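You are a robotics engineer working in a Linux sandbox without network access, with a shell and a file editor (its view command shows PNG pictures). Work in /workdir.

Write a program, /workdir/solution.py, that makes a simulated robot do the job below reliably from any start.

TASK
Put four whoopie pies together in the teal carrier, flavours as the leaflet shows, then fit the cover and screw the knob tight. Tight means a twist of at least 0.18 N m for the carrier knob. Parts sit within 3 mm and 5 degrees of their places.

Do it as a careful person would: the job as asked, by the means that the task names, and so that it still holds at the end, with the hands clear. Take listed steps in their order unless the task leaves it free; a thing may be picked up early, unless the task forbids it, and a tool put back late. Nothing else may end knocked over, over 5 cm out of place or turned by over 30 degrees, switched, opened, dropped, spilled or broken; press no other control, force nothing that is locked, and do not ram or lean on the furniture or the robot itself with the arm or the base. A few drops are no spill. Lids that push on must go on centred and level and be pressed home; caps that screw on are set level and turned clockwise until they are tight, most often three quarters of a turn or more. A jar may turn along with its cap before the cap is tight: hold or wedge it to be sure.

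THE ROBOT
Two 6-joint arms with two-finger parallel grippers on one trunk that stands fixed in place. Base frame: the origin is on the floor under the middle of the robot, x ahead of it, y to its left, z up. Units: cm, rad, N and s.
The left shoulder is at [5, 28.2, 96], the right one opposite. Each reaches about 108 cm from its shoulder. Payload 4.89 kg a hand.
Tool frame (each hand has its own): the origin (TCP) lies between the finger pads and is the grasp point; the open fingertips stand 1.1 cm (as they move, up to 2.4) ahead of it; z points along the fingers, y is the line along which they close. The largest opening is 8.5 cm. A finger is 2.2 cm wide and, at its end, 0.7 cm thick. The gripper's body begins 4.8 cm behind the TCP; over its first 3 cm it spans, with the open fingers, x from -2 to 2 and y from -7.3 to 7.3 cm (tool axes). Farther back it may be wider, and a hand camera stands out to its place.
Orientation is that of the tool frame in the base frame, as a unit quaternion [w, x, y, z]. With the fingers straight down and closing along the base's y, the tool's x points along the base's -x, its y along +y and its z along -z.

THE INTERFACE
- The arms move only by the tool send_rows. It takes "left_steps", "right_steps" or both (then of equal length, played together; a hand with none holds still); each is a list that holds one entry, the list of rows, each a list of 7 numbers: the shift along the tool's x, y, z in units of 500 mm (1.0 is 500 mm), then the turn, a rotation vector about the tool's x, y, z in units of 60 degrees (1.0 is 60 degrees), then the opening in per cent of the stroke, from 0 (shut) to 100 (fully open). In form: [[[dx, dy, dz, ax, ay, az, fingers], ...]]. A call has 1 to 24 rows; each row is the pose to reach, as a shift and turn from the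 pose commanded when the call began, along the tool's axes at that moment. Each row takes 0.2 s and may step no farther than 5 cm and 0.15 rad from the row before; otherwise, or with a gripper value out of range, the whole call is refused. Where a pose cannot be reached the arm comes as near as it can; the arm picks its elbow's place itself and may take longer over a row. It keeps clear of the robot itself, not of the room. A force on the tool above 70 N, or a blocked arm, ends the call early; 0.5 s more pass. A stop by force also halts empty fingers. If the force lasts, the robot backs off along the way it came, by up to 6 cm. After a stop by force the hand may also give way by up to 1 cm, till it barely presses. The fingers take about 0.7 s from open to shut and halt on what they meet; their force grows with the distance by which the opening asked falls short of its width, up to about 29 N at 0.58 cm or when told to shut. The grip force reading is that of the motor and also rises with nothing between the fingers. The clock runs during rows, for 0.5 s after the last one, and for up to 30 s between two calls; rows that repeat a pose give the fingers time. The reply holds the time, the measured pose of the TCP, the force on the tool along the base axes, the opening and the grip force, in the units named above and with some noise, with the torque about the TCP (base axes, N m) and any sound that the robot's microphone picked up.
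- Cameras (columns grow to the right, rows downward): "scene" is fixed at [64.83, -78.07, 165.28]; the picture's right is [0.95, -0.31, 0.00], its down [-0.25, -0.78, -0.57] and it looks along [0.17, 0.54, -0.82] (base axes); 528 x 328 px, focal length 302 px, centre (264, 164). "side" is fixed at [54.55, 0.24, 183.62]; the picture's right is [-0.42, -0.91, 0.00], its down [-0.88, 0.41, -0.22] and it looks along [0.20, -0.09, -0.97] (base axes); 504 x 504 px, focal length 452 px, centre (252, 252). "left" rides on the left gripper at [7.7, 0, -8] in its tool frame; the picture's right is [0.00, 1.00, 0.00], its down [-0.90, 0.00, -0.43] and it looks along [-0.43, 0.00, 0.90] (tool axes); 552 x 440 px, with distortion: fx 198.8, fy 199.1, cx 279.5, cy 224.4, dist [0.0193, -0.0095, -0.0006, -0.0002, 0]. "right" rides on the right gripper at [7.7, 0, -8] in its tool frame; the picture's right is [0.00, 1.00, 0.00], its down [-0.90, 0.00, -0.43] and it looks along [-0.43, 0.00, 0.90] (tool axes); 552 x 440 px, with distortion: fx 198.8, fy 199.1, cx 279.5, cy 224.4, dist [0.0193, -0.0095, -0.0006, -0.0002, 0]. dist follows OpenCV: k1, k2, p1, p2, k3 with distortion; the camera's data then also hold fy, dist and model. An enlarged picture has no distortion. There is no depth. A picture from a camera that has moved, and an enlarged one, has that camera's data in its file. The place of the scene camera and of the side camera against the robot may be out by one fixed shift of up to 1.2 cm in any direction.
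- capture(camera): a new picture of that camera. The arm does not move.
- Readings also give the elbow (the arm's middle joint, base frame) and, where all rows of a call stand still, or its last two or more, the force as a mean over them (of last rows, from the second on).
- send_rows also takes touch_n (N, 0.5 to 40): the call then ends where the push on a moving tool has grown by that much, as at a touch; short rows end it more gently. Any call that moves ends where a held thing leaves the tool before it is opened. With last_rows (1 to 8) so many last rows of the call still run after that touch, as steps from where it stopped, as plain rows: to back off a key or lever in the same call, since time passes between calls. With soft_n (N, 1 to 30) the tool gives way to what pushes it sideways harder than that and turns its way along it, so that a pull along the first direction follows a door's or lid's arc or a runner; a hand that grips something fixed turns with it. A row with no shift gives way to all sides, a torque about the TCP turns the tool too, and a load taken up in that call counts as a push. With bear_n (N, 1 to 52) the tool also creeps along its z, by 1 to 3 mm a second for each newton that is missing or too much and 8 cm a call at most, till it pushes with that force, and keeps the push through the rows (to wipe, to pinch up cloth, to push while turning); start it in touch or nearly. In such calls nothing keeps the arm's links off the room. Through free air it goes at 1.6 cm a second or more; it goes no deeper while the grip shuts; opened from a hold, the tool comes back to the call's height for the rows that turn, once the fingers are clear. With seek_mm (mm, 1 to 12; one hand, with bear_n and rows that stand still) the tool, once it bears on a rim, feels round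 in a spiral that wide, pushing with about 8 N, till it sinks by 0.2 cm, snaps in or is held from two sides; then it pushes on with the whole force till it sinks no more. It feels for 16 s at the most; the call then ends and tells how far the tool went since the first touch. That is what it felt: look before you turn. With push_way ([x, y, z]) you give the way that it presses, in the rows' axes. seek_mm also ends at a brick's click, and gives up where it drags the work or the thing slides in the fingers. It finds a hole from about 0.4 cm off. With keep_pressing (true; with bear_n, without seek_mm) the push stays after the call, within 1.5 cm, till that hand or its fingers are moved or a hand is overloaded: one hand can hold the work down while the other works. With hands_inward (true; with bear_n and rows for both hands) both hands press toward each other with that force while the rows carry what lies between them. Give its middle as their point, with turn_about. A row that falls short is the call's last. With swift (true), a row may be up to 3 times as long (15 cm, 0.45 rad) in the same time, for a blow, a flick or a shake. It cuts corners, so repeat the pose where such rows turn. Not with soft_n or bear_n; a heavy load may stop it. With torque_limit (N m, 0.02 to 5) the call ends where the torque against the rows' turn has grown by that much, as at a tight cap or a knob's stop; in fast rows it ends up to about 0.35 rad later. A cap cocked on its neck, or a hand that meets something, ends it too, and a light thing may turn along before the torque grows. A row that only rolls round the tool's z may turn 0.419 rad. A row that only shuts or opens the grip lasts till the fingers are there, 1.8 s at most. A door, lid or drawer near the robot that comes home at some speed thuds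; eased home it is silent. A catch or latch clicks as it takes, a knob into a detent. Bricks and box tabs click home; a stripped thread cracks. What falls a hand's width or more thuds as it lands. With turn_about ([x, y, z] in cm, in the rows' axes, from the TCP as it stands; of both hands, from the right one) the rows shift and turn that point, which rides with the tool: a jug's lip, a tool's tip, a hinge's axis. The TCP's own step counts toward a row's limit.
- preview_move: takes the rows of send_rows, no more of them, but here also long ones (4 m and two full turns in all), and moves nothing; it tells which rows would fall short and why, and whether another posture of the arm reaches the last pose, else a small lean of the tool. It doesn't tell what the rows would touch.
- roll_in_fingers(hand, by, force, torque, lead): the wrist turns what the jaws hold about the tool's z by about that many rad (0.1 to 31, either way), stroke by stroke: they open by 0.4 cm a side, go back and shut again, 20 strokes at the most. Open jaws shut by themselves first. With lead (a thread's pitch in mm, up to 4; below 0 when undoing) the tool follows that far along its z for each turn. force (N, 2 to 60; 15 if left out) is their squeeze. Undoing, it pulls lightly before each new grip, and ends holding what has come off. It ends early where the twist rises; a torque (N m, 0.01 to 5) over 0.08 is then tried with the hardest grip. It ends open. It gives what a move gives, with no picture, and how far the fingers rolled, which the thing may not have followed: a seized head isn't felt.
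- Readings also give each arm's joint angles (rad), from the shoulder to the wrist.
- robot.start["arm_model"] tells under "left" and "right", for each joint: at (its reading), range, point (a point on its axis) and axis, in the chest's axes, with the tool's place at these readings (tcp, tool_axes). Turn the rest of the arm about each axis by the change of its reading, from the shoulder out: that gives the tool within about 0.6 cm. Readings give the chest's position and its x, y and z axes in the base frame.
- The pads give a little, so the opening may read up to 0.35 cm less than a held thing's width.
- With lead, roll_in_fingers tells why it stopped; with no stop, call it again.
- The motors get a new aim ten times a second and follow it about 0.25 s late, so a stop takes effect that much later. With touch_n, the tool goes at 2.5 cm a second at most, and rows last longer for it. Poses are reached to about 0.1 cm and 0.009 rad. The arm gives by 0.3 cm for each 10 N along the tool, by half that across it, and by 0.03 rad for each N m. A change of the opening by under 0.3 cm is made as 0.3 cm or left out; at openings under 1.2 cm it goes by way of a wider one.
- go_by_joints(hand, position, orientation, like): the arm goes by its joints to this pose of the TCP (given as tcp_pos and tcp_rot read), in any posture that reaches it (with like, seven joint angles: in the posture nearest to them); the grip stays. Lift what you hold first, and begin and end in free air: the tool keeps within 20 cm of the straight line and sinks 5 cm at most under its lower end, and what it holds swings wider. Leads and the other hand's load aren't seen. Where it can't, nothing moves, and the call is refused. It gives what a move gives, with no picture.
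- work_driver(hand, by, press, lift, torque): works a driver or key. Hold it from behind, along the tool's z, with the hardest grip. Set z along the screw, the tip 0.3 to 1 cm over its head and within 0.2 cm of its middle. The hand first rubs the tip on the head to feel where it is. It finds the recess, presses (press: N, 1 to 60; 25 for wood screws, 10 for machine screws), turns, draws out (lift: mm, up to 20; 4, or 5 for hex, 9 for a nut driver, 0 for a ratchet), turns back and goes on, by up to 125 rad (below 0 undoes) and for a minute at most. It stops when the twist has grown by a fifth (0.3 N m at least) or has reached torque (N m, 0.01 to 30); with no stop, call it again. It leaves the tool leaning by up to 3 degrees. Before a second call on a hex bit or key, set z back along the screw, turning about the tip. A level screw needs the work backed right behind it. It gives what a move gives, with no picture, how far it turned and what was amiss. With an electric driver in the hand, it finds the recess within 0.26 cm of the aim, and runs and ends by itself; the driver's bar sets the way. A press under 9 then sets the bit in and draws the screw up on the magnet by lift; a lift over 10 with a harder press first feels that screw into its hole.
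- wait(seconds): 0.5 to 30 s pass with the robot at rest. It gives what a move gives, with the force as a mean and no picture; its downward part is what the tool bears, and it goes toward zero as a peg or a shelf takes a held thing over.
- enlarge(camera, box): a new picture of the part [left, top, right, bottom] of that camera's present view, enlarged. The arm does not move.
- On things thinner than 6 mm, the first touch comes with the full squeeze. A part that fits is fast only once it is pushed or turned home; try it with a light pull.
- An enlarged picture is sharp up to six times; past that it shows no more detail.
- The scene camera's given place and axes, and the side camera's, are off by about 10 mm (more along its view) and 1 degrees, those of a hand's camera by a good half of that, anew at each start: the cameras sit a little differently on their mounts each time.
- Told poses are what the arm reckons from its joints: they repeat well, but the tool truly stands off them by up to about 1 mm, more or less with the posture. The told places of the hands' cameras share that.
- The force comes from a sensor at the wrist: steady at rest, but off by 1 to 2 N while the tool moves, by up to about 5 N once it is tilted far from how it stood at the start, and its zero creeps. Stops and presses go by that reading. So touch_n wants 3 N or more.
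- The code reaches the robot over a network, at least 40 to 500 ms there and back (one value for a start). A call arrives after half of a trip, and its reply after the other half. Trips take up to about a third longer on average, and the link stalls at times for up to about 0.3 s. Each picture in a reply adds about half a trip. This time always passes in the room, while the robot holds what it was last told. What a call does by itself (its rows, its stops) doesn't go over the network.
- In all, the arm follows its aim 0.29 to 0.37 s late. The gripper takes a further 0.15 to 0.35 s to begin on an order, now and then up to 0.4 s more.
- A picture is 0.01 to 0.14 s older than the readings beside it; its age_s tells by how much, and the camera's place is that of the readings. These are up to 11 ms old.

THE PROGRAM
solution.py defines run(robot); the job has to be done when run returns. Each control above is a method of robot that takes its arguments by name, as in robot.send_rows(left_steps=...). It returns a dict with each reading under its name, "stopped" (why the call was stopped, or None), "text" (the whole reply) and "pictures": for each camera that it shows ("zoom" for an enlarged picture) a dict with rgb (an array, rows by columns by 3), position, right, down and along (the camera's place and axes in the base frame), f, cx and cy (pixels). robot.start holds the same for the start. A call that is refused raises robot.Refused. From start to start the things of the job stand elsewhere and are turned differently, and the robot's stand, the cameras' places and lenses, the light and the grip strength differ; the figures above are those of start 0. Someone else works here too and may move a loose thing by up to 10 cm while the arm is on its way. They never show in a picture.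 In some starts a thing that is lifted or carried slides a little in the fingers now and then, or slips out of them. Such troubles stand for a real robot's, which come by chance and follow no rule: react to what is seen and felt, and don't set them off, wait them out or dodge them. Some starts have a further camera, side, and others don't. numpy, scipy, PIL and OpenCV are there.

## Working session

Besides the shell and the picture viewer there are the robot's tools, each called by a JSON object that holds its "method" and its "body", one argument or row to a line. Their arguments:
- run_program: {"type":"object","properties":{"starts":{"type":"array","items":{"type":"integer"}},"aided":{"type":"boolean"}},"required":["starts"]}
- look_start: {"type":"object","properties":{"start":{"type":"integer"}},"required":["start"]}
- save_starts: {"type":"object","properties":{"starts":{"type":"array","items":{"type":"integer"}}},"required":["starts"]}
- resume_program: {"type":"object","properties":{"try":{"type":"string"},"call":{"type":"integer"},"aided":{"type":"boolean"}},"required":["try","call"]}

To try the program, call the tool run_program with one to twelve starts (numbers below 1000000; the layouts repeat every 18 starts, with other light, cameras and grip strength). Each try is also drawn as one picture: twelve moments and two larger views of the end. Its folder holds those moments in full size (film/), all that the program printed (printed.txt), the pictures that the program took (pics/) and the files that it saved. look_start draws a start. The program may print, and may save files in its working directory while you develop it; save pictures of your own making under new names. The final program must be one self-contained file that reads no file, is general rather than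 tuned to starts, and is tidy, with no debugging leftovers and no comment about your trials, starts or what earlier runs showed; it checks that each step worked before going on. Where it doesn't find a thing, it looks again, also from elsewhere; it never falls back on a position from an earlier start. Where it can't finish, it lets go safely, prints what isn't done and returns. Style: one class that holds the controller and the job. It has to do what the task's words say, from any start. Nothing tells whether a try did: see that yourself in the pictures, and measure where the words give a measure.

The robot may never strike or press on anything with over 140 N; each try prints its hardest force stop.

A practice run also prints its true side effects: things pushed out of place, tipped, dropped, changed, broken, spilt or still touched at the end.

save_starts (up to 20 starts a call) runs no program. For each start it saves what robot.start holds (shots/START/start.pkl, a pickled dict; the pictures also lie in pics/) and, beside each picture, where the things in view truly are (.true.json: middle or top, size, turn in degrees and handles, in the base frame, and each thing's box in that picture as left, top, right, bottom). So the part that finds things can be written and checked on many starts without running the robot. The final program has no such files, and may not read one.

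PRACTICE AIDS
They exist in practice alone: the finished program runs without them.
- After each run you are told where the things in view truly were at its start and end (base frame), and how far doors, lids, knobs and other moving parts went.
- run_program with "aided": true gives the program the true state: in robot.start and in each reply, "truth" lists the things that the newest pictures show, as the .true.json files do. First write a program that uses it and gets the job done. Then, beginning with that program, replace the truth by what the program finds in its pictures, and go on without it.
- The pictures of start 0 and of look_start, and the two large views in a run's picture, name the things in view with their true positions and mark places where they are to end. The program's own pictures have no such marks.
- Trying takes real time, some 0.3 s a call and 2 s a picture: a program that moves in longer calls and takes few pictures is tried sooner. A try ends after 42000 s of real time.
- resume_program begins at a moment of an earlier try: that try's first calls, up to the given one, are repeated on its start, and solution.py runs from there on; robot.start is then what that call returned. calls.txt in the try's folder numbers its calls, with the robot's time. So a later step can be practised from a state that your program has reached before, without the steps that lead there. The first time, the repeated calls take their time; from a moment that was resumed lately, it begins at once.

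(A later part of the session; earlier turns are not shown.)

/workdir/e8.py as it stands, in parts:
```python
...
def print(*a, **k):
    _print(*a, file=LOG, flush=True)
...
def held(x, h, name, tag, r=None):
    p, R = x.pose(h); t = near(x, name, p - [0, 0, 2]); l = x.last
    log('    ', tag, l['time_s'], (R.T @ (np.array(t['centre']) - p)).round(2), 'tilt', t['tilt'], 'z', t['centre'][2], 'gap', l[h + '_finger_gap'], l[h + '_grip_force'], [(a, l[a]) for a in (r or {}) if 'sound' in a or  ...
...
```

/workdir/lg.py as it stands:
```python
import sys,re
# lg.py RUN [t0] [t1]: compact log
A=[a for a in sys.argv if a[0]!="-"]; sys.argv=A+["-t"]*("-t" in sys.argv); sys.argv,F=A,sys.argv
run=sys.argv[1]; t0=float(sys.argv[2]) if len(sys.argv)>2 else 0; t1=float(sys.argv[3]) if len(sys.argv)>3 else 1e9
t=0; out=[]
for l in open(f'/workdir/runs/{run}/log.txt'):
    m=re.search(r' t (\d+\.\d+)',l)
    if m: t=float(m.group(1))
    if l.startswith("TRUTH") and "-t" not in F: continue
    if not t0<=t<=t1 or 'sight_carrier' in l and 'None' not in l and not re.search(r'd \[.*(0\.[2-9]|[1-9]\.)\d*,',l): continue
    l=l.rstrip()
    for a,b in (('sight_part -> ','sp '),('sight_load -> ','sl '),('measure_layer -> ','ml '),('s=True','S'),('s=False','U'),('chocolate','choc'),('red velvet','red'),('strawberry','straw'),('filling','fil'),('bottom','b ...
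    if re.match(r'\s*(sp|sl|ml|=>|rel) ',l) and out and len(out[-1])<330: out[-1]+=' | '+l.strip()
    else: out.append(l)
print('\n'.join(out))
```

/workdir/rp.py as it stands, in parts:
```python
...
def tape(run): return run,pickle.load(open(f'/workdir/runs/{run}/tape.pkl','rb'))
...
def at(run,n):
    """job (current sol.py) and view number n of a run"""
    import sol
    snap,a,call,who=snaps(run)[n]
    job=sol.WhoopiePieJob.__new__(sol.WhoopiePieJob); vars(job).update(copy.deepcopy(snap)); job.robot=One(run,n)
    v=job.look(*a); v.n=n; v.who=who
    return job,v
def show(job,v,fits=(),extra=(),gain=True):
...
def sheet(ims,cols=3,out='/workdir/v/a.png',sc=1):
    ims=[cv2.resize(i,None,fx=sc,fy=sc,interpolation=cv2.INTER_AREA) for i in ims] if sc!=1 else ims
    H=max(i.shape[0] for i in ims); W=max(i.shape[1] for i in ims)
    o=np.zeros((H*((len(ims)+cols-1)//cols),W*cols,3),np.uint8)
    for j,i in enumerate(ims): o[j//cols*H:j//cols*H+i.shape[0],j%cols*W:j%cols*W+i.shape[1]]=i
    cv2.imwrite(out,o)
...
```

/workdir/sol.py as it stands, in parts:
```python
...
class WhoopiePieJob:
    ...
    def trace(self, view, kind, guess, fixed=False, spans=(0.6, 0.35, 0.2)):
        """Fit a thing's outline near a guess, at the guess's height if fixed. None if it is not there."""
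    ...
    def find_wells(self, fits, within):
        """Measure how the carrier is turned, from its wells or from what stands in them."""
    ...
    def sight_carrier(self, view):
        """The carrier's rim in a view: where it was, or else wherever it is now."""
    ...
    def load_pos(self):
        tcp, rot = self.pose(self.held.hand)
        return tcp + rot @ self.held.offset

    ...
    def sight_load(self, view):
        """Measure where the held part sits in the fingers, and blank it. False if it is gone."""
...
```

```bash
cd /workdir && for s in 7 2 6; do echo "== $s"; python lg.py 018_start$s -t | sed -n '/^fit_cover/,$p' | cut -c1-360 | head -48; done
```

```text
== 7
fit_cover t 803
 pick R <teal U cover [82.02,-51.79,0.4]> cover 0 t 803 | sp R <teal S cover [82.05,-51.78,0.4]> cover 13 = v110 | sp R <teal S cover [82.07,-51.77,0.4]> cover 5 = v111 | => True [0.05,0.0,8.87] 3.81 37.70 yaw-0 lean0 | sl v112 = True [0.08,0.0,8.87] 3.81 38.30 | sl v113 = True [0.0,0.0,8.87] 3.81 38.10
      ! call 448 t 839.10 stopped in row 17 (R hand): the force on the tool changed by as much as was asked; the  [80.82,-16.63,83.57] gap 3.81 38 F [-1.60,-0.50,0.90] T [0.05,-0.16,0.01]
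      ~ move R [80.78,-16.69,9.17] None False calls 1 off [0.04,0.06,0.3] yaw-5 lean0 lower | rel <cover teal [80.82,-16.68,0.6] S>
fit_knob t 845.90
 find_relay_spot -> <white U knob [85.81,24.97,0.4]> knob = [72.22,5.36,0.4]
 pick L <white U knob [85.81,24.97,0.4]> knob 0 t 853.90 | sp L <white S knob [85.85,24.88,0.4]> knob 13 = v116 | sp L <white S knob [85.86,24.87,0.4]> knob 5 = v117 | => True [0.01,0.0,3.99] 3.32 21.80 yaw-0 lean0
 put_down [72.22,5.36,0.4] t 875.30 | rel <knob white [72.22,5.39,0.47] S>
 recover t 889.40
 pick R <knob white [72.22,5.39,0.47] S> knob 0 t 889.40 | sp R <knob white [72.21,5.36,0.4] S> knob 13 = v118 | sp R <knob white [72.23,5.37,0.4] S> knob 5 = v119 | => True [-0.04,0.0,4.01] 3.29 24.70 yaw-0 lean0 | sl v120 = True [0.02,-0.0,4.01] 3.29 24.60 | sl v121 = True [-0.03,-0.0,4.01] 3.29 24.90
      ! call 493 t 927.30 stopped in row 10 (R hand): the force on the tool changed by as much as was asked; the  [80.73,-16.70,87.22] gap 3.29 25.20 F [-1,-0.30,0.70] T [0.04,-0.11,0.01]
      ~ move R [80.71,-16.73,12.81] None False calls 1 off [0.02,0.03,0.31] yaw0 lean0 lower
      ! call 494 t 929.20   [80.73,-16.70,87.21] gap 3.29 25.10 F [-2.40,-0.50,6.20] T [0.02,-0.10,0.01]
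 tighten t 929.20
      ! call 495 t 1001.50   [80.76,-16.69,87.02] gap 4.87 0.10 F [-1.20,-0.70,0.20] T [0.13,-0.16,-0.01] 18.15
      ! call 496 t 1071.10   [80.71,-16.67,86.95] gap 4.87 0 F [-1.20,0.10,0.20] T [-0.01,-0.15,0.01] 15.71
      ! call 497 t 1110.30 the twist at the wrist rose to the torque asked for  [80.73,-16.67,86.81] gap 4.87 0.10 F [-1.30,-0.40,0.70] T [0.06,-0.20,-0.01] 3.91
END t 1117.90 calls 501 pics 121 real 1309.45
TRUTH carrier [80.7,-16.7,78.8] 0 mine [80.74,-16.72] -5.94
TRUTH choc cake well 2 [-0.14,-0.06] foot 75.40 tilt 180
TRUTH red cak well 0 [-0.06,0.04] foot 75.40 tilt 180
TRUTH choc cake well 3 [-0.06,0.16] foot 75.40 tilt 180
TRUTH vanilla cake c well 1 [-0.04,0.06] foot 75.40 tilt 180
TRUTH marshmallow fi well 3 [-0.16,0.06] foot 77.20 tilt 0
TRUTH marshmallow fi well 0 [-0.16,0.04] foot 77.20 tilt 0
TRUTH mint fil well 2 [-0.04,0.04] foot 77.20 tilt 0
TRUTH straw fil well 1 [-0.04,0.06] foot 77.20 tilt 0
TRUTH carrier cover well 4 [0.0,0.1] foot 74.60 tilt 0
TRUTH choc cake well 3 [-0.16,0.16] foot 78.50 tilt 0
TRUTH red cak well 0 [-0.26,0.04] foot 78.50 tilt 0
TRUTH choc cake well 2 [-0.14,0.04] foot 78.50 tilt 0
TRUTH vanilla cake c well 1 [-0.14,0.06] foot 78.50 tilt 0
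TRUTH carrier knob well 4 [0.0] foot 82.40 tilt 0
== 2
fit_cover t 771.30
 pick R <teal U cover [81.56,-52.27,0.4]> cover 0 t 771.30 | sp R <teal S cover [81.59,-52.27,0.4]> cover 13 = v108 | sp R <teal S cover [81.6,-52.27,0.4]> cover 5 = v109 | => True [0.04,0.0,8.89] 3.72 38 yaw0 lean-0 | sl v110 = True [0.01,0.0,8.89] 3.72 38 | sl v111 = True [0.01,0.0,8.89] 3.72 37.90
      ! call 452 t 806.30 stopped in row 17 (R hand): the force on the tool changed by as much as was asked; the  [83.60,-11.33,83.61] gap 3.72 38.10 F [-0.30,-0.70,1.90] T [0.17,0.05,-0.06]
      ~ move R [83.62,-11.36,9.19] None False calls 1 off [-0.02,0.03,0.3] yaw-5 lean0 lower | rel <cover teal [83.59,-11.38,0.6] S>
 sight_carrier -> v112 = None
 pick R <cover teal [83.59,-11.38,0.6] S> cover 0 t 812.70 | sp R <cover teal [83.51,-11.35,0.6] S> cover 13 = v113 | sp R <cover teal [83.52,-11.29,0.6] S> cover 5 = v114 | => True [-0.01,-0.0,8.92] 3.81 38.10 yaw80 lean-0 | sl v115 = True [-0.02,-0.0,8.92] 3.81 37.90 | sl v116 = True [0.0,-0.0,8.92] 3.81 38.30
      ! call 476 t 849 stopped in row 4 (R hand): the force on the tool changed by as much as was asked; the   [83.58,-11.35,83.66] gap 3.81 38.50 F [0.50,-0.50,0.20] T [-0.05,0.07,0.02]
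      ~ move R [83.59,-11.35,9.22] None False calls 2 off [-0.01,0.0,0.32] yaw40 lean-0 lower | rel <cover teal [83.59,-11.37,0.62] S>
 sight_carrier -> v117 = None
 pick R <cover teal [83.59,-11.37,0.62] S> cover 0 t 856.10 | sp R <cover teal [83.57,-11.38,0.6] S> cover 13 = v118 | => False
 recover t 858.90
 pick R <cover teal [83.57,-11.38,0.6] S> cover 4 t 858.90 | sp R <cover teal [83.55,-11.4,0.6] S> cover 13 = v119 | => False
 recover t 861.80
 pick R <cover teal [83.55,-11.4,0.6] S> cover 12 t 861.80 | sp R <cover teal [83.56,-11.41,0.6] S> cover 13 = v120 | sp R <cover teal [83.61,-11.39,0.6] S> cover 5 = v121 | => True [1.47,-0.0,8.91] 3.81 38.50 yaw0 lean12 | sl v122 = True [1.48,0.0,8.91] 3.81 37.60 | sl v123 = True [1.46,-0.0,8.91] 3.81 38.30
 sight_carrier -> v123 = None
 refind_carrier t 893.10
  find_wells -> = None -6.74 | sl v127 = True [1.4,0.0,8.93] 3.81 38.20 | sl v128 = True [1.43,-0.0,8.92] 3.81 38.30
 sight_carrier -> v128 = None
 refind_carrier t 914.10
  find_wells -> = None -6.70 | sl v132 = True [1.46,-0.0,8.91] 3.81 37.80 | sl v133 = True [1.46,-0.0,8.91] 3.81 38.50
 sight_carrier -> v133 = <carrier mint [84.13,-11.48,-0.18] q=0.61 s=0.51> d [0.58,-0.06,-0.18]
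 refind_carrier t 936.20
  find_wells -> = None -6.72
 recover t 944.50
  put_down [83.61,-11.39,0.6] t 944.50 | rel <cover teal [83.63,-11.42,0.71] S>
 pick R <cover teal [83.63,-11.42,0.71] S> cover 12 t 959.70 | sp R <cover teal [83.59,-11.42,0.6] S> cover 13 = v137 | sp R <cover teal [83.61,-11.41,0.6] S> cover 5 = v138 | => True [1.51,0.0,8.91] 3.81 38.50 yaw-0 lean12 | sl v139 = True [1.43,0.0,8.93] 3.81 37.80 | sl v140 = True [1.47,-0.0,8.92] 3.81 37.50
 sight_carrier -> v140 = <carrier mint [84.13,-11.49] q=0.53 s=0.51> d [0.57,-0.08]
 refind_carrier t 987.60
  find_wells -> = None -6.72 | sl v144 = True [1.48,-0.0,8.92] 3.81 38.40 | sl v145 = True [1.47,0.0,8.92] 3.81 39.20
 sight_carrier -> v145 = <carrier mint [84.18,-11.48] q=0.53 s=0.51> d [0.62,-0.07]
 refind_carrier t 1006.90
  find_wells -> = None -6.74 | sl v149 = True [1.47,0.0,8.92] 3.81 37.70 | sl v150 = True [1.47,0.0,8.92] 3.81 38.20
 sight_carrier -> v150 = <carrier mint [84.2,-11.47,-0.19] q=0.65 s=0.51> d [0.66,-0.07,-0.19]
 refind_carrier t 1027.80
  find_wells -> = None -6.71
 recover t 1036
  put_down [83.61,-11.41,0.6] t 1036 | rel <cover teal [83.6,-11.44,0.61] S>
END t 1055.30 calls 598 pics 153 real 1230.15
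TRUTH carrier [83.5,-11.4,78.8] -7 mine [83.53,-11.39] -6.71
TRUTH carrier knob well 3 [6.59,31.87] foot 74.40 tilt 0
TRUTH choc cake well 2 [0.01,-0.07] foot 75.40 tilt 180
TRUTH red cak well 0 [0.03,-0.11] foot 75.40 tilt 180
TRUTH choc cake well 3 [-0.01,-0.13] foot 75.40 tilt 180
TRUTH vanilla cake c well 1 [0.07,0.01] foot 75.40 tilt 180
TRUTH marshmallow fi well 3 [-0.11,-0.03] foot 77.20 tilt 0
TRUTH marshmallow fi well 0 [0.03,-0.01] foot 77.20 tilt 0
TRUTH mint fil well 2 [0.01,-0.07] foot 77.20 tilt 0
TRUTH straw fil well 1 [-0.13,0.11] foot 77.20 tilt 0
== 6
fit_cover t 760
 pick R <teal U cover [88.83,-53.7,0.4]> cover 0 t 760 | sp R <teal S cover [88.86,-53.66,0.4]> cover 13 = v106 | sp R <teal S cover [88.89,-53.68,0.4]> cover 5 = v107 | => True [-0.01,0.0,8.89] 3.81 27.70 yaw0 lean0 | sl v108 = True [-0.02,0.0,8.89] 3.81 27.50 | sl v109 = True [0.0,0.0,8.89] 3.81 27.80
 sight_carrier -> v109 = <carrier teal [90.55,-17.45,-0.17] q=0.65 s=0.53> d [0.44,-0.1,-0.17]
 refind_carrier t 792.40
  find_wells -> = None -10.23 | sl v113 = True [0.01,0.0,8.89] 3.81 28 | sl v114 = True [-0.03,0.0,8.89] 3.81 27.40
 sight_carrier -> v114 = <carrier teal [90.58,-17.48,-0.16] q=0.63 s=0.52> d [0.5,-0.12,-0.16]
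 refind_carrier t 812
  find_wells -> = None -10.21 | sl v118 = True [0.05,0.0,8.89] 3.81 26.90 | sl v119 = True [-0.01,0.0,8.89] 3.81 27
 sight_carrier -> v119 = <carrier teal [90.59,-17.48,-0.16] q=0.63 s=0.52> d [0.53,-0.12,-0.16]
 refind_carrier t 831.50
  find_wells -> = None -10.25
 recover t 839.60
  put_down [88.89,-53.68,0.4] t 839.60 | rel <cover teal [88.93,-53.72,0.43] S>
 pick R <cover teal [88.93,-53.72,0.43] S> cover 0 t 856.10 | sp R <cover teal [88.89,-53.69,0.4] S> cover 13 = v123 | sp R <cover teal [88.93,-53.66,0.4] S> cover 5 = v124 | => True [0.04,-0.0,8.86] 3.81 27.90 yaw0 lean0 | sl v125 = True [0.05,-0.0,8.86] 3.81 27.90 | sl v126 = True [-0.01,0.0,8.86] 3.81 27.60
 sight_carrier -> v126 = <carrier teal [90.55,-17.44,-0.2] q=0.68 s=0.52> d [0.47,-0.1,-0.2]
 refind_carrier t 886.50
  find_wells -> = None -10.20 | sl v130 = True [0.04,0.0,8.86] 3.81 27.40 | sl v131 = True [0.08,-0.0,8.86] 3.81 27.40
 sight_carrier -> v131 = <carrier teal [90.62,-17.43,-0.17] q=0.63 s=0.52> d [0.56,-0.1,-0.17]
 refind_carrier t 906
  find_wells -> = None -10.21 | sl v135 = True [0.04,-0.0,8.86] 3.81 27.40 | sl v136 = True [0.04,-0.0,8.86] 3.81 26.80
 sight_carrier -> v136 = <carrier teal [90.57,-17.45,-0.2] q=0.66 s=0.52> d [0.48,-0.13,-0.2]
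 refind_carrier t 925.60
  find_wells -> = None -10.26
 recover t 933.80
  put_down [88.93,-53.66,0.4] t 933.80 | rel <cover teal [88.97,-53.64,0.49] S>
 pick R <cover teal [88.97,-53.64,0.49] S> cover 0 t 948.60 | sp R <cover teal [88.96,-53.67,0.4] S> cover 13 = v140 | sp R <cover teal [88.98,-53.65,0.4] S> cover 5 = v141 | => True [0.04,-0.0,8.96] 3.81 27.20 yaw0 lean0 | sl v142 = True [0.04,-0.0,8.96] 3.81 27.40 | sl v143 = True [0.0,0.0,8.96] 3.81 27.10
 sight_carrier -> v143 = <carrier teal [90.63,-17.49,-0.18] q=0.62 s=0.52> d [0.54,-0.12,-0.18]
 refind_carrier t 978
  find_wells -> = None -10.18 | sl v147 = True [0.06,0.0,8.96] 3.81 27.70 | sl v148 = True [0.01,0.0,8.96] 3.81 27.50
 sight_carrier -> v148 = <carrier teal [90.58,-17.5,-0.17] q=0.62 s=0.53> d [0.48,-0.15,-0.17]
 refind_carrier t 997.70
  find_wells -> = None -10.19 | sl v152 = True [-0.03,0.0,8.96] 3.81 27.20 | sl v153 = True [-0.01,0.0,8.96] 3.81 26.70
 sight_carrier -> v153 = <carrier teal [90.51,-17.42,-0.11] q=0.67 s=0.53> d [0.43,-0.05,-0.11]
 refind_carrier t 1017.50
  find_wells -> = None -10.22
 recover t 1025.70
  put_down [88.98,-53.65,0.4] t 1025.70 | rel <cover teal [88.93,-53.67,0.43] S>
 pick R <cover teal [88.93,-53.67,0.43] S> cover 0 t 1042.20 | sp R <cover teal [88.85,-53.68,0.4] S> cover 13 = v157 | sp R <cover teal [88.84,-53.65,0.4] S> cover 5 = v158 | => True [0.02,-0.0,8.85] 3.81 27.80 yaw0 lean0 | sl v159 = True [-0.03,0.0,8.85] 3.81 27.80 | sl v160 = True [-0.11,0.0,8.85] 3.81 27.50
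 sight_carrier -> v160 = <carrier teal [90.56,-17.48,-0.15] q=0.65 s=0.53> d [0.48,-0.13,-0.15]
 refind_carrier t 1074.20
  find_wells -> = None -10.26 | sl v164 = True [-0.04,0.0,8.85] 3.81 27.70 | sl v165 = True [-0.04,0.0,8.85] 3.81 27
 sight_carrier -> v165 = <carrier teal [90.54,-17.42,-0.13] q=0.74 s=0.52> d [0.45,-0.05,-0.13]
 refind_carrier t 1093.80
  find_wells -> = None -10.23 | sl v169 = True [-0.04,0.0,8.85] 3.81 27.40 | sl v170 = True [-0.0,0.0,8.85] 3.81 27.80
 sight_carrier -> v170 = <carrier teal [90.55,-17.45,-0.18] q=0.63 s=0.52> d [0.47,-0.11,-0.18]
 refind_carrier t 1113.40
  find_wells -> = None -10.18
 recover t 1121.60
```

```bash
cd /workdir && python lg.py 018_start15 -t | cut -c1-360 | grep -v "^   <"
```

```text
get_bearings t 0
 adjust -> = 0.03 [0.41,0.09,-0.58] [-0.77,0.6,-0.04] 74.03
 adjust -> = 0.03 [0.4,0.09,-0.56] [-0.76,0.63,-0.01] 74
 find_wells -> = None -0.98
 adjust -> = 0.03 [0.23,-0.46,-1.26] [-0.07,0.38,-0.09] 74.17
 adjust -> = 0.03 [0.23,-0.47,-1.25] [-0.07,0.39,-0.09] 74.17
get_bearings -> = None <white U fil [80.69,-31.04,0.4]>
add_layer 0 t 79
 pick R <red U bot [73.15,5.28,0.4]> bot 0 t 79 | sp R <red S bot [73.15,5.13,0.4]> bot 13 = v21 | sp R <red S bot [73.17,5.14,0.4]> bot 5 = v22 | sl v23 = True [0.04,-0.0,2.99] 5.04 0.70 | => True [0.04,-0.0,2.99] 5.04 0.70 yaw-0 lean-0 | sl v24 = True [0.06,-0.0,2.99] 5.04 0.60 | sl v25 = True [0.04,-0.0,2.99] 5.04 1 | rel <bot red [77.43,-17.53,1.41] S>
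 inspect [0] t 138.70 | ml v26 0 = [-0.03,0.06] | => True
add_layer 1 t 138.70
 pick R <vanilla U bot [72.12,13.66,0.4]> bot 0 t 138.70 | sp R <vanilla S bot [72.13,13.69,0.4]> bot 13 = v27 | sp R <vanilla S bot [72.13,13.7,0.4]> bot 5 = v28 | => True [-0.01,0.0,2.98] 5.07 1.20 yaw-0 lean0 | sl v29 = True [-0.01,-0.0,2.98] 5.07 1.40 | sl v30 = True [-0.01,-0.0,2.98] 5.07 0.50 | rel <bot vanilla [86.04,-9.36,1.39] S>
 inspect [1] t 185.40 | ml v31 1 = [-0.05,-0.1] | => True
add_layer 2 t 185.40
 pick R <choc U bot [81.7,6.16,0.4]> bot 0 t 185.40 | sp R <choc S bot [81.67,6.16,0.4]> bot 13 = v32 | sp R <choc S bot [81.67,6.16,0.4]> bot 5 = None | => False
 recover t 195.10
 find_relay_spot -> <choc U bot [79.63,23.18,0.4]> bot = [72.56,12.53,0.4]
 pick L <choc U bot [79.63,23.18,0.4]> bot 0 t 205.80 | sp L <choc S bot [79.68,23.4,0.4]> bot 13 = v35 | sp L <choc S bot [79.65,23.39,0.4]> bot 5 = v36 | => True [-0.01,0.0,2.99] 5.07 1.40 yaw-0 lean0
 put_down [72.56,12.53,0.4] t 225.40 | rel <bot choc [72.57,12.5,0.48] S>
 recover t 239.60
 pick R <bot choc [72.57,12.5,0.48] S> bot 0 t 239.60 | sp R <bot choc [72.54,12.42,0.4] S> bot 13 = v37 | sp R <bot choc [72.55,12.42,0.4] S> bot 5 = v38 | => True [0.01,-0.0,3.0] 5.04 1.10 yaw-30 lean-0 | sl v39 = True [-0.02,0.0,3.0] 5.04 1.40 | sl v40 = True [-0.01,-0.0,3.0] 5.04 1.10 | rel <bot choc [85.93,-17.78,1.42] S>
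 inspect [2] t 287.50 | ml v41 2 = [-0.04,-0.02] | => True
add_layer 3 t 287.50
 pick R <choc U bot [73.87,4.99,0.4]> bot 0 t 287.50 | sp R <choc S bot [73.87,5.0,0.4]> bot 13 = v42 | sp R <choc S bot [73.88,5.02,0.4]> bot 5 = v43 | => True [-0.09,0.0,2.98] 5.07 1.30 yaw0 lean-0 | sl v44 = True [-0.06,-0.0,2.98] 5.07 1.20 | sl v45 = True [-0.05,-0.0,2.98] 5.07 1.70 | rel <bot choc [77.53,-9.22,1.4] S>
 inspect [3] t 330.50 | ml v46 3 = [-0.07,-0.1] | => True
inspect t 330.50 | ml v47 0 = [-0.01,0.07] | ml v47 1 = [-0.05,-0.09] | ml v47 2 = [-0.04,-0.02] | ml v47 3 = [-0.06,-0.1] | => True
add_layer 0 t 332.80
 pick R <white U fil [64.02,-39.35,0.4]> fil 0 t 332.80 | sp R <white S fil [64.06,-39.37,0.4]> fil 13 = v48 | sp R <white S fil [64.11,-39.31,0.4]> fil 5 = v49 | => True [0.07,-0.0,2.43] 4.63 1.10 yaw0 lean0 | sl v50 = True [0.1,-0.0,2.43] 4.63 1.30 | sl v51 = True [0.14,-0.0,2.44] 4.63 1 | rel <fil white [77.41,-17.55,3.21] S>
 inspect [0] t 377.30 | ml v52 0 = [-0.05,0.06] | => True
add_layer 1 t 377.30
 pick R <straw U fil [72.19,-31.21,0.4]> fil 0 t 377.30 | sp R <straw S fil [72.2,-31.17,0.4]> fil 13 = v53 | sp R <straw S fil [72.2,-31.19,0.4]> fil 5 = v54
  set_gap -> R 4.55 = None 4.63 0.50 | => True [-0.0,0.0,2.42] 4.63 1.20 yaw-30 lean-0 | sl v55 = True [-0.04,-0.0,2.42] 4.63 0.40 | sl v56 = True [-0.02,-0.0,2.43] 4.63 1 | rel <fil straw [86.05,-9.36,3.21] S>
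 inspect [1] t 422.80 | ml v57 1 = [-0.06,-0.11] | => True
add_layer 2 t 422.80
END t 426.50 calls 220 pics 57 real 465.63
TRUTH carrier [81.7,-13.4,78.8] -1 mine [81.75,-13.5] -0.98
TRUTH marshmallow fi well 0 [3.22,-13.33] foot 74.40 tilt 0
TRUTH mint fil well 0 [-13.58,-13.73] foot 74.40 tilt 0
TRUTH choc cake well 3 [3.07,23.88] foot 74.40 tilt 0
TRUTH red cak well 1 [3.18,25.03] foot 74.40 tilt 0
TRUTH choc cake well 3 [-6.43,31.38] foot 74.40 tilt 0
TRUTH vanilla cake c well 1 [4.18,16.53] foot 74.40 tilt 0
TRUTH carrier knob well 1 [2.08,33.63] foot 74.40 tilt 0
TRUTH choc cake well 3 [-0.03,-0.12] foot 75.40 tilt 180
TRUTH red cak well 0 [0.02,0.07] foot 75.40 tilt 180
TRUTH choc cake well 2 [0.03,0.02] foot 75.40 tilt 180
TRUTH vanilla cake c well 1 [-0.02,-0.07] foot 75.40 tilt 180
TRUTH marshmallow fi well 0 [0.02,0.07] foot 77.20 tilt 0
TRUTH straw fil well 1 [-0.12,-0.07] foot 77.20 tilt 0
TRUTH carrier cover well 0 [0.52,-29.63] foot 74.40 tilt 0
```

```bash
cd /workdir && cat > q.py <<'EOF'
from rp import *
import sol,re
j,v=at('018_start15',57)
for p in j.loose: print(p.kind,p.colour,p.pos.round(1),p.sure)
j.sight_part
T=tape('018_start7')[1]
for k in (495,497): print(T[k][2]['text'][:900])
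ims=[]
for run,n in (('018_start6',108),('018_start6',109),('018_start2',111),('018_start2',112),('018_start7',114),('018_start7',120),('018_start7',121),('018_start7',119),('018_start2',113)):
    j,v=at(run,n); j.squeezes=lambda h:True
    F=[]
    if j.held: F=[j.trace(v,j.held.kind,j.load_pos(),fixed=True)]; j.sight_load(v)
    f=j.sight_carrier(v) or sol.Record(kind='carrier',pos=j.carrier)
    ims.append(show(j,v,[f]+F))
sheet(ims,3)
EOF
python q.py
```

```text
filling white [ 80.7 -31.    0.4] False
filling mint [ 63.8 -31.4   0.4] False
cover teal [ 78.  -47.4   0.4] False
bottom vanilla [90.   7.6 -0. ] False
top chocolate [71.1 22.3  0.4] False
top chocolate [80.8 14.7  0.4] False
knob white [88.2 24.4  0.4] False
bottom red velvet [88.9 16.1 -0. ] False
bottom chocolate [ 83.8 -18.5   3.2] False
knob white [ 76.8 -18.7   3.2] False
time_s: 1001.5
left_tcp_pos: [62.07, 39.99, 96.16]
left_tcp_rot: [0.0, 0.0, 1.0, -0.001]
left_ft_force: [-0.1, -0.9, 0.2]
left_mean force: [0.0, -0.82, 0.23]
left_torque: [0.12, -0.01, 0.01]
left_finger_gap: 4.8
left_grip_force: 0.0
left_joint angles: [-0.206, 0.218, 0.0, 1.805, 2.023, 1.569, -0.206]
left_elbow: [15.1, 43.2, 137.49]
right_tcp_pos: [80.76, -16.69, 87.02]
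right_tcp_rot: [0.0, 0.937, 0.35, 0.0]
right_ft_force: [-1.2, -0.7, 0.2]
right_mean force: [-1.12, -0.38, -0.36]
right_torque: [0.13, -0.16, -0.01]
right_finger_gap: 4.87
right_grip_force: 0.1
right_joint angles: [0.155, 0.82, 0.0, 1.108, 1.929, 1.571, 2.581]
right_elbow: [36.59, -36.5, 125.02]
chest position: [-0.01, 0.0, 96.02]
chest axes: [[1.0, 0.0, 0.0], [0.0, 1.0, 0.0], [0.0, 0.0, 1.0]]
fingers rolled: 18.151
strokes: 7
time_s: 1110.3
left_tcp_pos: [62.07, 39.99, 96.16]
left_tcp_rot: [0.0, 0.0, 1.0, -0.001]
left_ft_force: [0.2, -0.7, 0.1]
left_mean force: [0.15, -0.71, 0.04]
left_torque: [0.08, 0.01, 0.01]
left_finger_gap: 4.8
left_grip_force: 0.1
left_joint angles: [-0.206, 0.218, 0.0, 1.805, 2.023, 1.569, -0.206]
left_elbow: [15.1, 43.2, 137.49]
right_tcp_pos: [80.73, -16.67, 86.81]
right_tcp_rot: [0.001, -0.36, 0.933, 0.004]
right_ft_force: [-1.3, -0.4, 0.7]
right_mean force: [-1.46, -0.21, 0.45]
right_torque: [0.06, -0.2, -0.01]
right_finger_gap: 4.87
right_grip_force: 0.1
right_joint angles: [0.154, 0.82, 0.0, 1.115, 1.936, 1.562, -0.583]
right_elbow: [36.61, -36.6, 125.01]
chest position: [-0.01, 0.0, 96.02]
chest axes: [[1.0, 0.0, 0.0], [0.0, 1.0, 0.0], [0.0, 0.0, 1.0]]
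fingers rolled: 3.91
strokes: 4
stopped: the twist at the wrist rose to the torque asked for
```

View /workdir/v/a.png

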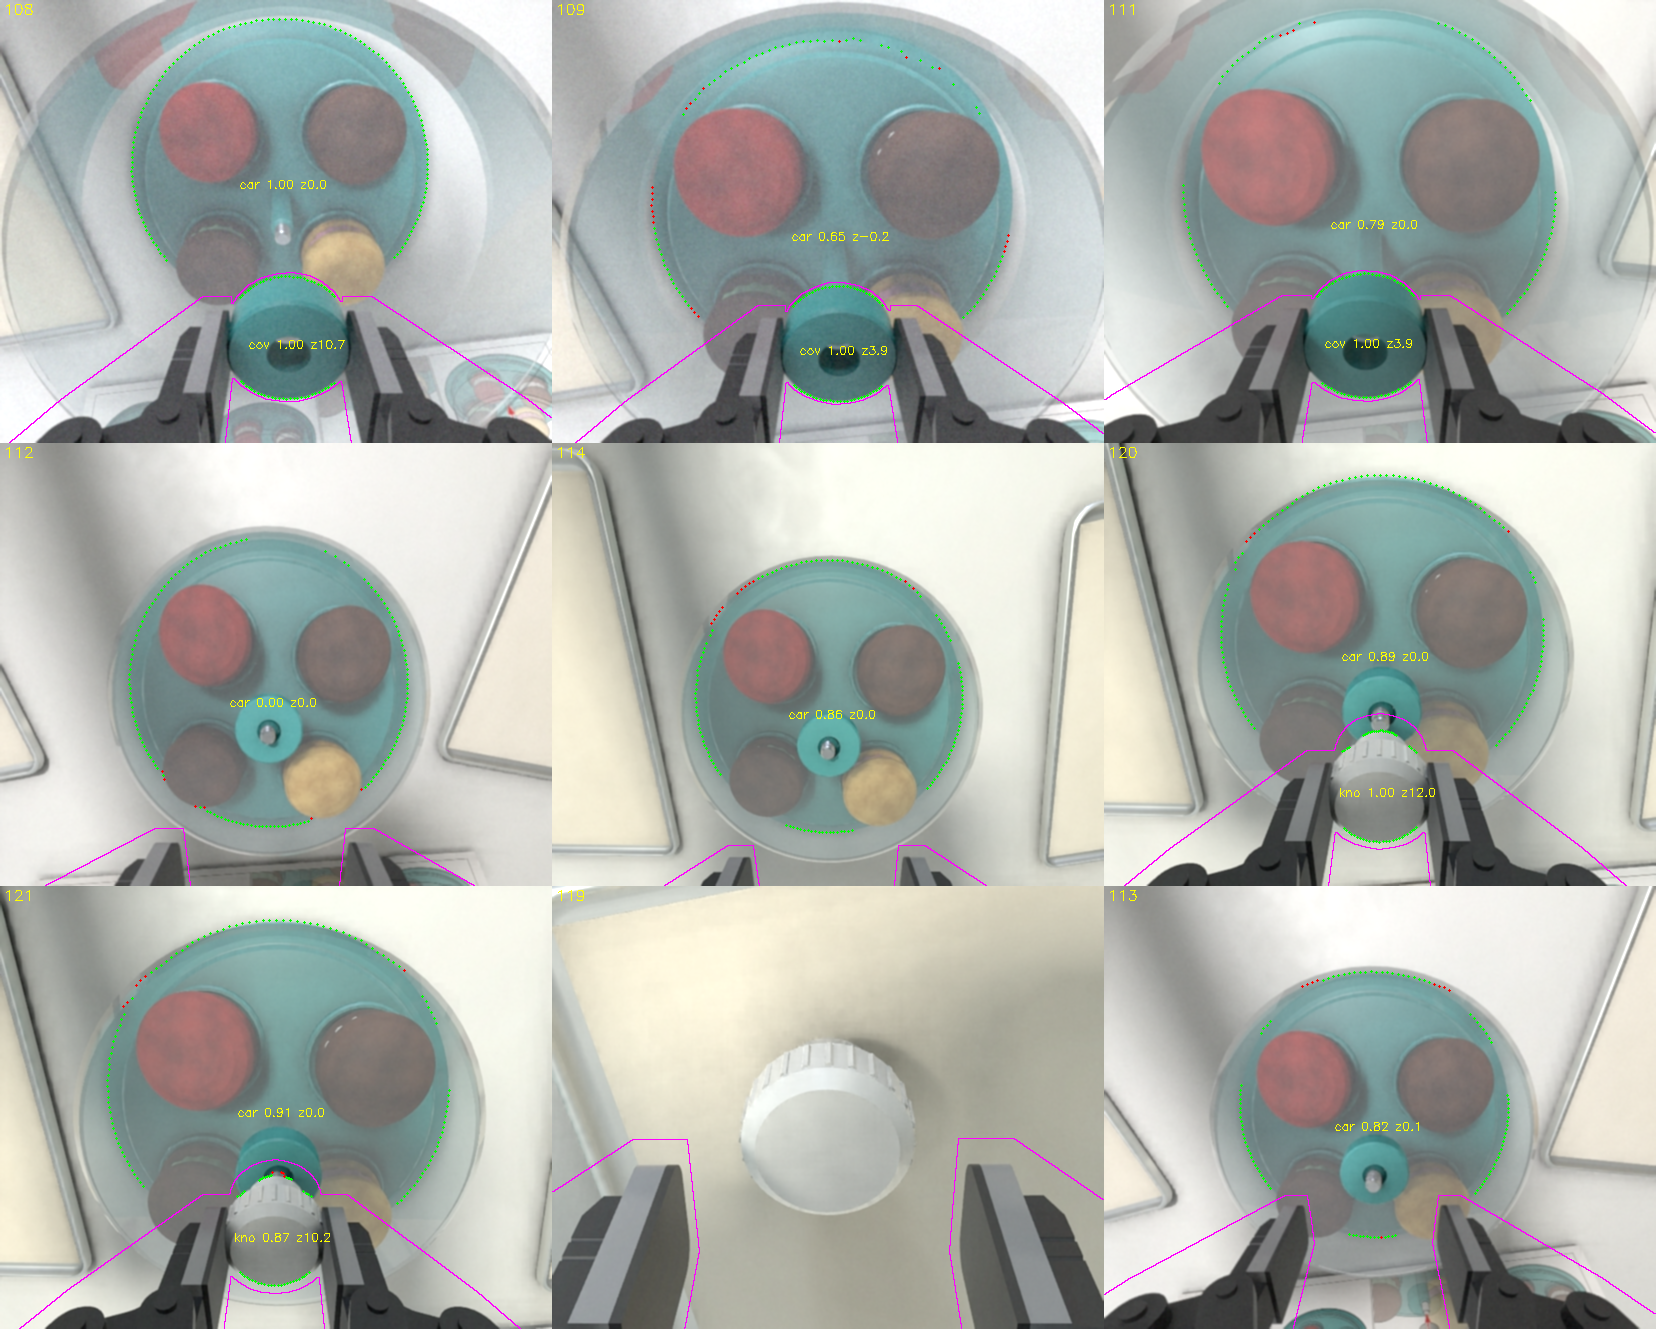

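```bash
cd /workdir && cat > q.py <<'EOF'
from rp import *
import sol,re
for n in (109,112,114,120,121):
    j,v=at('018_start7',n); j.squeezes=lambda h:True
    if j.held: j.sight_load(v)
    f=j.sight_carrier(v); j.find_wells([f],20.); print(n,j.carrier_yaw)
EOF
python q.py; tail -8 runs/018_start7/calls.txt | cut -c1-200; ls runs/018_start7/film; cat > e12.py <<'EOF'
def run(robot):
    def tr(r):
        T = {t['name']: t for t in robot.capture(camera='scene').get('truth') or []}
        print(r.get('time_s'), r.get('right_tcp_pos'), r.get('right_torque'), r.get('fingers rolled'), r.get('strokes'), r.get('stopped'), r.get('heard'), [(k[-7:], T[k]['yaw'], T[k]['foot_top_z'][0], T[k]['centre'][:2]) for k in ('pie carrier', 'carrier cover', 'carrier knob') if k in T])
        return T
    T = tr(robot.start); print(T.get('carrier knob'))
    for k in range(8):
        r = robot.roll_in_fingers(hand='right', by=31.0 if k == 0 else 2.0 if k < 7 else 1.0, force=25.0, torque=0.3, lead=1.25); T = tr(r)
        if k > 2 and r['stopped'] and last: break
        last = r['stopped']
    print(T.get('carrier knob'))
EOF
cp e12.py solution.py
```

```text
109 -5.998507788220779
112 -6.020216837866476
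114 -5.954827873129497
120 -5.780222585190377
121 -5.986887385855255
496 1071.1 s roll_in_fingers
497 1110.3 s roll_in_fingers
498 1111.8 s send_rows
499 1113.1 s wait
500 1115.2 s send_rows
501 1117.9 s send_rows
502 1118.2 s capture
503 1118.5 s capture
00_0s.png
01_51s.png
02_104s.png
03_146s.png
04_203s.png
05_284s.png
06_352s.png
07_490s.png
08_675s.png
09_833s.png
10_1002s.png
11_1119s.png
```

{"method": "resume_program", "body": {
  "try": "018_start7",
  "call": 495,
  "aided": true
}}

```text
start 7: the program ran to its end; ended at 1159 s after 11 calls; force stops 0; side effects: none; picture: runs/019_start7/film.png
truly, at the start (base frame, cm): pie carrier middle [80.7, -16.7, 78.8], turned -96.0 degrees; chocolate cake cap middle [80.5, 6.5, 75.3], turned -169.0 degrees; marshmallow filling middle [85.5, -35.5, 75.0], turned -91.0 degrees; chocolate cake cap middle [78.9, 14.9, 75.3], turned -79.0 degrees; red velvet cake cap middle [72.1, 4.9, 75.3], turned -129.0 degrees; marshmallow filling middle [68.5, -43.1, 75.0], turned -91.0 degrees; red velvet cake cap middle [87.4, 16.5, 75.3], turned -9.0 degrees; chocolate cake cap middle [77.3, 23.4, 75.3], turned -89.0 degrees; mint filling middle [68.7, -35.1, 75.0], turned -91.0 degrees; chocolate cake cap middle [68.9, 21.8, 75.3], turned 61.0 degrees; vanilla cake cap middle [70.5, 13.3, 75.3], turned -49.0 degrees; strawberry filling middle [77.0, -35.3, 75.0], turned -91.0 degrees; vanilla cake cap middle [89.0, 8.1, 75.3], turned 131.0 degrees; carrier cover middle [82.0, -51.7, 78.3], turned -91.0 degrees; carrier knob middle [85.8, 25.0, 75.9], turned -79.0 degrees; filling tray middle [78.7, -46.9, 74.5], turned -91.0 degrees
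truly, at the end (base frame, cm): pie carrier middle [80.7, -16.7, 78.8], turned -96.0 degrees; chocolate cake cap middle [84.3, -21.3, 76.3], turned -170.0 degrees; marshmallow filling middle [76.8, -12.0, 77.8], turned -137.0 degrees; chocolate cake cap middle [76.8, -12.0, 79.4], turned -104.0 degrees; red velvet cake cap middle [76.1, -20.4, 76.3], turned -133.0 degrees; marshmallow filling middle [76.0, -20.4, 77.8], turned -92.0 degrees; red velvet cake cap middle [75.9, -20.4, 79.4], turned -17.0 degrees; chocolate cake cap middle [76.9, -11.9, 76.3], turned -117.0 degrees; mint filling middle [84.4, -21.3, 77.8], turned -97.0 degrees; chocolate cake cap middle [84.3, -21.2, 79.4], turned 20.0 degrees; vanilla cake cap middle [85.3, -12.9, 76.3], turned -50.0 degrees; strawberry filling middle [85.2, -12.9, 77.8], turned -45.0 degrees; vanilla cake cap middle [85.2, -12.9, 79.4], turned 133.0 degrees; carrier cover middle [80.7, -16.6, 78.5], turned -96.0 degrees; carrier knob middle [80.7, -16.7, 83.9], turned -89.0 degrees; leaflet middle [111.2, -11.6, 87.3], turned -83.0 degrees
1001.5 [80.75, -16.68, 87.04] [0.13, -0.16, -0.01] 18.151 7 None None [('carrier', -96.0, 74.0, [80.7, -16.7]), ('r cover', -96.0, 74.6, [80.7, -16.6]), ('er knob', -35.0, 82.8, [80.7, -16.7])]
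{'name': 'carrier knob', 'centre': [80.7, -16.7, 84.3], 'size': [3.4, 3.4, 3.0], 'yaw': -35.0, 'tilt': 0, 'foot_top_z': [82.8, 85.8]}
1072.3 [80.69, -16.7, 86.86] [0.03, -0.17, 0.02] 15.708 6 None None [('carrier', -96.0, 74.0, [80.7, -16.7]), ('r cover', -96.0, 74.6, [80.7, -16.6]), ('er knob', 146.0, 82.5, [80.7, -16.7])]
1097.5 [80.7, -16.7, 86.83] [0.02, -0.16, 0.01] 2.007 2 None None [('carrier', -96.0, 74.0, [80.7, -16.7]), ('r cover', -96.0, 74.6, [80.7, -16.6]), ('er knob', 32.0, 82.4, [80.7, -16.7])]
1123.0 [80.7, -16.73, 86.78] [0.07, -0.17, 0.0] 2.007 2 None None [('carrier', -96.0, 74.0, [80.7, -16.6]), ('r cover', -96.0, 74.6, [80.7, -16.6]), ('er knob', -82.0, 82.4, [80.7, -16.6])]
1145.1 [80.71, -16.72, 86.78] [0.01, -0.24, -0.01] 0.0 2 the twist at the wrist rose to the torque asked for None [('carrier', -96.0, 74.0, [80.7, -16.7]), ('r cover', -96.0, 74.6, [80.7, -16.6]), ('er knob', -87.0, 82.4, [80.7, -16.7])]
1159.0 [80.7, -16.71, 86.8] [0.1, -0.24, -0.01] 0.0 2 the twist at the wrist rose to the torque asked for None [('carrier', -96.0, 74.0, [80.7, -16.7]), ('r cover', -96.0, 74.6, [80.7, -16.6]), ('er knob', -89.0, 82.4, [80.7, -16.7])]
{'name': 'carrier knob', 'centre': [80.7, -16.7, 83.9], 'size': [3.4, 3.4, 3.0], 'yaw': -89.0, 'tilt': 0, 'foot_top_z': [82.4, 85.4]}
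```

```bash
cd /workdir; grep -l "roll_in" e*.py; for r in 008_start12 009_start12 010_start12; do echo == $r; tail -32 runs/$r/printed.txt | cut -c1-230; done
```

```text
e12.py
e6.py
== 008_start12
knob t 17.3 [68.02, -2.97, 78.03] gap 3.27 gf 18.2 F [0.1, -0.3, 0.1] T [0.04, 0.0, 0.0]
   held [-0.01  0.   -2.45] err [0. 0.] [74.0, 77.0] 0
grip t 28.6 [82.36, -51.07, 83.22] gap 3.81 gf 32.0 F [-0.5, 0.2, 0.7] T [-0.1, -0.16, -0.02]
up t 30.9 [82.4, -51.1, 94.97] gap 3.81 gf 33.2 F [-0.2, 0.5, -1.8] T [-0.07, -0.03, -0.01]
[{'name': 'carrier cover', 'centre': [76.7, -15.0, 90.1], 'size': [20.0, 20.0, 7.8], 'yaw': -88.0, 'tilt': 0, 'foot_top_z': [86.2, 94.0]}]
over t 36.5 [76.81, -15.11, 86.93] gap 3.81 gf 32.2 F [0.0, -0.1, -1.4] T [0.02, 0.0, 0.01]
STOPPED stopped in row 15 (right hand): the force on the tool changed by as much as was asked; the commanded pose now lies on the row's line, as far along as the tool got
down t 40.1 [76.84, -15.14, 83.42] gap 3.81 gf 32.3 F [-0.4, -0.4, 1.3] T [-0.22, 0.07, -0.1]
[{'name': 'carrier cover', 'centre': [76.8, -15.1, 78.5], 'size': [20.0, 20.0, 7.8], 'yaw': -88.0, 'tilt': 0, 'foot_top_z': [74.6, 82.4]}]
[{'name': 'carrier cover', 'centre': [76.8, -15.1, 78.5], 'size': [20.0, 20.0, 7.8], 'yaw': -88.0, 'tilt': 0, 'foot_top_z': [74.6, 82.4]}]
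grip t 49.5 [67.97, -2.95, 77.93] gap 3.27 gf 19.1 F [-0.2, 0.6, 1.0] T [-0.09, -0.03, 0.0]
[{'name': 'carrier knob', 'centre': [76.8, -15.0, 87.5], 'size': [3.4, 3.4, 3.0], 'yaw': -75.0, 'tilt': 1, 'foot_top_z': [86.0, 89.1]}] [{'name': 'pie carrier', 'centre': [76.8, -15.1, 78.8], 'size': [21.0, 21.0, 9.6], 'yaw': -87.
over t 54.6 [76.75, -15.03, 88.18] gap 3.27 gf 18.5 F [-0.7, 0.0, 0.4] T [-0.01, -0.11, 0.0]
STOPPED stopped in row 8 (right hand): the force on the tool changed by as much as was asked; the commanded pose now lies on the row's line, as far along as the tool got
down t 56.9 [76.73, -15.07, 87.16] gap 3.27 gf 18.6 F [-1.8, -0.3, -0.5] T [-0.03, -0.01, 0.01]
[{'name': 'carrier knob', 'centre': [76.8, -15.0, 84.8], 'size': [3.4, 3.4, 3.0], 'yaw': -75.0, 'tilt': 0, 'foot_top_z': [83.3, 86.3]}]
== 009_start12
start 58.1 [76.73, -15.08, 87.34] j6 0.188 gap 3.27 18.8 F [0.0, 0.6, -0.9] T [-0.09, 0.01, 0.0] | knob [76.8, -15.0, 85.0] -75.0 0 car [76.7, -15.0] -87.0
bear 61.0 [76.74, -15.05, 87.0] j6 0.188 gap 3.27 31.5 F [-1.5, 0.1, 3.9] T [-0.07, -0.04, 0.0] | knob [76.8, -15.0, 84.6] -75.0 0 car [76.7, -15.0] -87.0
1.0]]
turn 63.0 [76.72, -15.0, 86.99] j6 0.937 gap 3.27 31.9 F [-0.6, 0.3, 3.6] T [-0.21, -0.01, 0.03] | knob [76.8, -15.0, 84.6] -118.0 0 car [76.8, -15.0] -87.0
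None
turn 64.9 [76.78, -14.99, 86.97] j6 1.698 gap 3.27 31.8 F [1.2, 1.5, 5.8] T [-0.06, -0.04, 0.05] | knob [76.8, -15.0, 84.6] -161.0 0 car [76.8, -15.0] -87.0
None
turn 66.8 [76.85, -15.0, 86.97] j6 2.447 gap 3.27 31.4 F [0.9, 1.2, 6.8] T [-0.04, 0.02, 0.03] | knob [76.7, -15.0, 84.6] 156.0 0 car [76.7, -15.0] -87.0
None
roll 96.1 [76.79, -15.09, 86.9] j6 2.164 gap 4.89 0.1 F [-0.8, -0.3, -0.3] T [0.05, -0.1, 0.0] | knob [76.7, -15.0, 84.5] 172.0 0 car [76.7, -15.0] -87.0
None ingers rolled: 6.004
strokes: 3 
roll 126.3 [76.79, -15.09, 86.85] j6 1.878 gap 4.89 0.0 F [0.2, 0.5, -0.3] T [-0.06, 0.03, 0.0] | knob [76.7, -15.0, 84.3] -171.0 0 car [76.7, -15.0] -87.0
None ingers rolled: 6.004
strokes: 3 
roll 156.3 [76.76, -15.06, 86.82] j6 1.593 gap 4.89 0.0 F [-0.1, -0.1, 1.0] T [0.01, 0.0, 0.0] | knob [76.7, -15.0, 84.2] -155.0 0 car [76.7, -15.0] -87.0
None ingers rolled: 6.004
strokes: 3 
roll 186.8 [76.75, -15.06, 86.79] j6 1.309 gap 4.89 0.1 F [0.1, 0.0, 0.0] T [-0.01, 0.01, 0.01] | knob [76.7, -15.0, 84.1] -139.0 0 car [76.7, -15.0] -87.0
None ingers rolled: 6.004
strokes: 3 
roll 217.6 [76.75, -15.07, 86.74] j6 1.028 gap 4.89 0.1 F [-0.2, 0.5, -0.3] T [-0.09, -0.03, -0.02] | knob [76.7, -15.0, 84.0] -123.0 0 car [76.7, -15.0] -87.0
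None ingers rolled: 6.004
strokes: 3 
roll 258.6 [76.73, -15.08, 86.66] j6 0.656 gap 4.89 0.0 F [0.5, -0.1, 0.0] T [0.01, 0.08, -0.01] | knob [76.7, -15.0, 83.9] -103.0 0 car [76.7, -15.0] -87.0
the twist at the wrist rose to the torque asked for ingers rolled: 5.061
strokes: 5
stopped: the twist at the wrist rose to the torque asked for 
== 010_start12
back 86.67 j6 0.494 gf 32.8 Fz 5.1 Tz -0.19 | knob 83.9 -94.0 car -87.0 None []
back 86.67 j6 0.325 gf 32.4 Fz 4.7 Tz -0.05 | knob 83.9 -84.0 car -87.0 None []
back 86.67 j6 0.157 gf 33.1 Fz 4.2 Tz -0.03 | knob 83.9 -74.0 car -87.0 None []
back 86.67 j6 -0.016 gf 32.7 Fz 4.7 Tz -0.04 | knob 83.9 -64.0 car -87.0 None []
back 86.68 j6 -0.185 gf 33.0 Fz 4.6 Tz -0.04 | knob 83.9 -55.0 car -87.0 None []
back 86.68 j6 -0.349 gf 33.3 Fz 4.3 Tz -0.04 | knob 83.9 -45.0 car -87.0 None []
back 86.68 j6 -0.513 gf 32.6 Fz 4.5 Tz -0.05 | knob 83.9 -36.0 car -87.0 None []
back 86.68 j6 -0.681 gf 33.0 Fz 2.4 Tz -0.04 | knob 83.9 -26.0 car -87.0 None []
turn 86.68 j6 -0.517 gf 32.7 Fz 20.3 Tz 0.02 | knob 83.9 -36.0 car -87.0 None []
turn 86.67 j6 -0.353 gf 33.0 Fz 20.3 Tz 0.04 | knob 83.9 -45.0 car -87.0 None []
turn 86.67 j6 -0.187 gf 33.1 Fz 21.4 Tz 0.03 | knob 83.9 -55.0 car -87.0 None []
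turn 86.66 j6 -0.019 gf 33.1 Fz 21.3 Tz 0.02 | knob 83.9 -64.0 car -87.0 None []
turn 86.66 j6 0.152 gf 33.4 Fz 18.6 Tz 0.03 | knob 83.9 -74.0 car -87.0 None []
turn 86.66 j6 0.318 gf 32.6 Fz 20.3 Tz 0.05 | knob 83.9 -84.0 car -87.0 None []
turn 86.65 j6 0.476 gf 32.4 Fz 20.0 Tz 0.21 | knob 83.9 -93.0 car -87.0 None []
turn 86.63 j6 0.644 gf 32.8 Fz 20.5 Tz 0.37 | knob 83.9 -101.0 car -87.0 None []
turn 86.59 j6 0.801 gf 32.8 Fz 20.1 Tz 0.55 | knob 83.9 -109.0 car -87.0 None []
turn 86.56 j6 0.967 gf 32.9 Fz 20.1 Tz 0.77 | knob 83.9 -116.0 car -88.0 None []
turn 86.47 j6 1.133 gf 33.0 Fz 19.8 Tz 0.69 | knob 83.9 -121.0 car -88.0 None []
turn 86.33 j6 1.309 gf 32.7 Fz 18.4 Tz 0.36 | knob 83.9 -122.0 car -88.0 None []
turn 86.16 j6 1.487 gf 32.7 Fz 20.3 Tz 0.27 | knob 83.9 -122.0 car -88.0 None []
turn 85.95 j6 1.637 gf 32.7 Fz 18.8 Tz 0.62 | knob 83.9 -122.0 car -88.0 None []
turn 85.78 j6 1.812 gf 32.4 Fz 18.4 Tz 0.49 | knob 83.9 -123.0 car -88.0 None []
turn 85.61 j6 1.986 gf 33.5 Fz 18.2 Tz 0.22 | knob 83.9 -123.0 car -88.0 None []
turn 85.46 j6 2.136 gf 32.7 Fz 18.0 Tz 0.74 | knob 83.9 -123.0 car -88.0 None []
turn 85.27 j6 2.314 gf 32.7 Fz 18.9 Tz 0.53 | knob 83.9 -124.0 car -88.0 None []
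turn 85.1 j6 2.489 gf 32.8 Fz 17.4 Tz 0.36 | knob 83.9 -124.0 car -88.0 None []
turn 84.97 j6 2.648 gf 32.9 Fz 18.0 Tz 0.6 | knob 83.9 -124.0 car -88.0 None []
turn 84.81 j6 2.817 gf 32.5 Fz 17.0 Tz 0.57 | knob 83.9 -125.0 car -88.0 None []
turn 84.71 j6 2.981 gf 32.2 Fz 20.3 Tz 0.55 | knob 83.9 -125.0 car -88.0 None []
turn 84.71 j6 3.044 gf 33.0 Fz 20.5 Tz 0.49 | knob 83.9 -125.0 car -88.0 None []
turn 84.71 j6 3.047 gf 32.9 Fz 20.9 Tz 0.34 | knob 83.9 -125.0 car -88.0 None []
```

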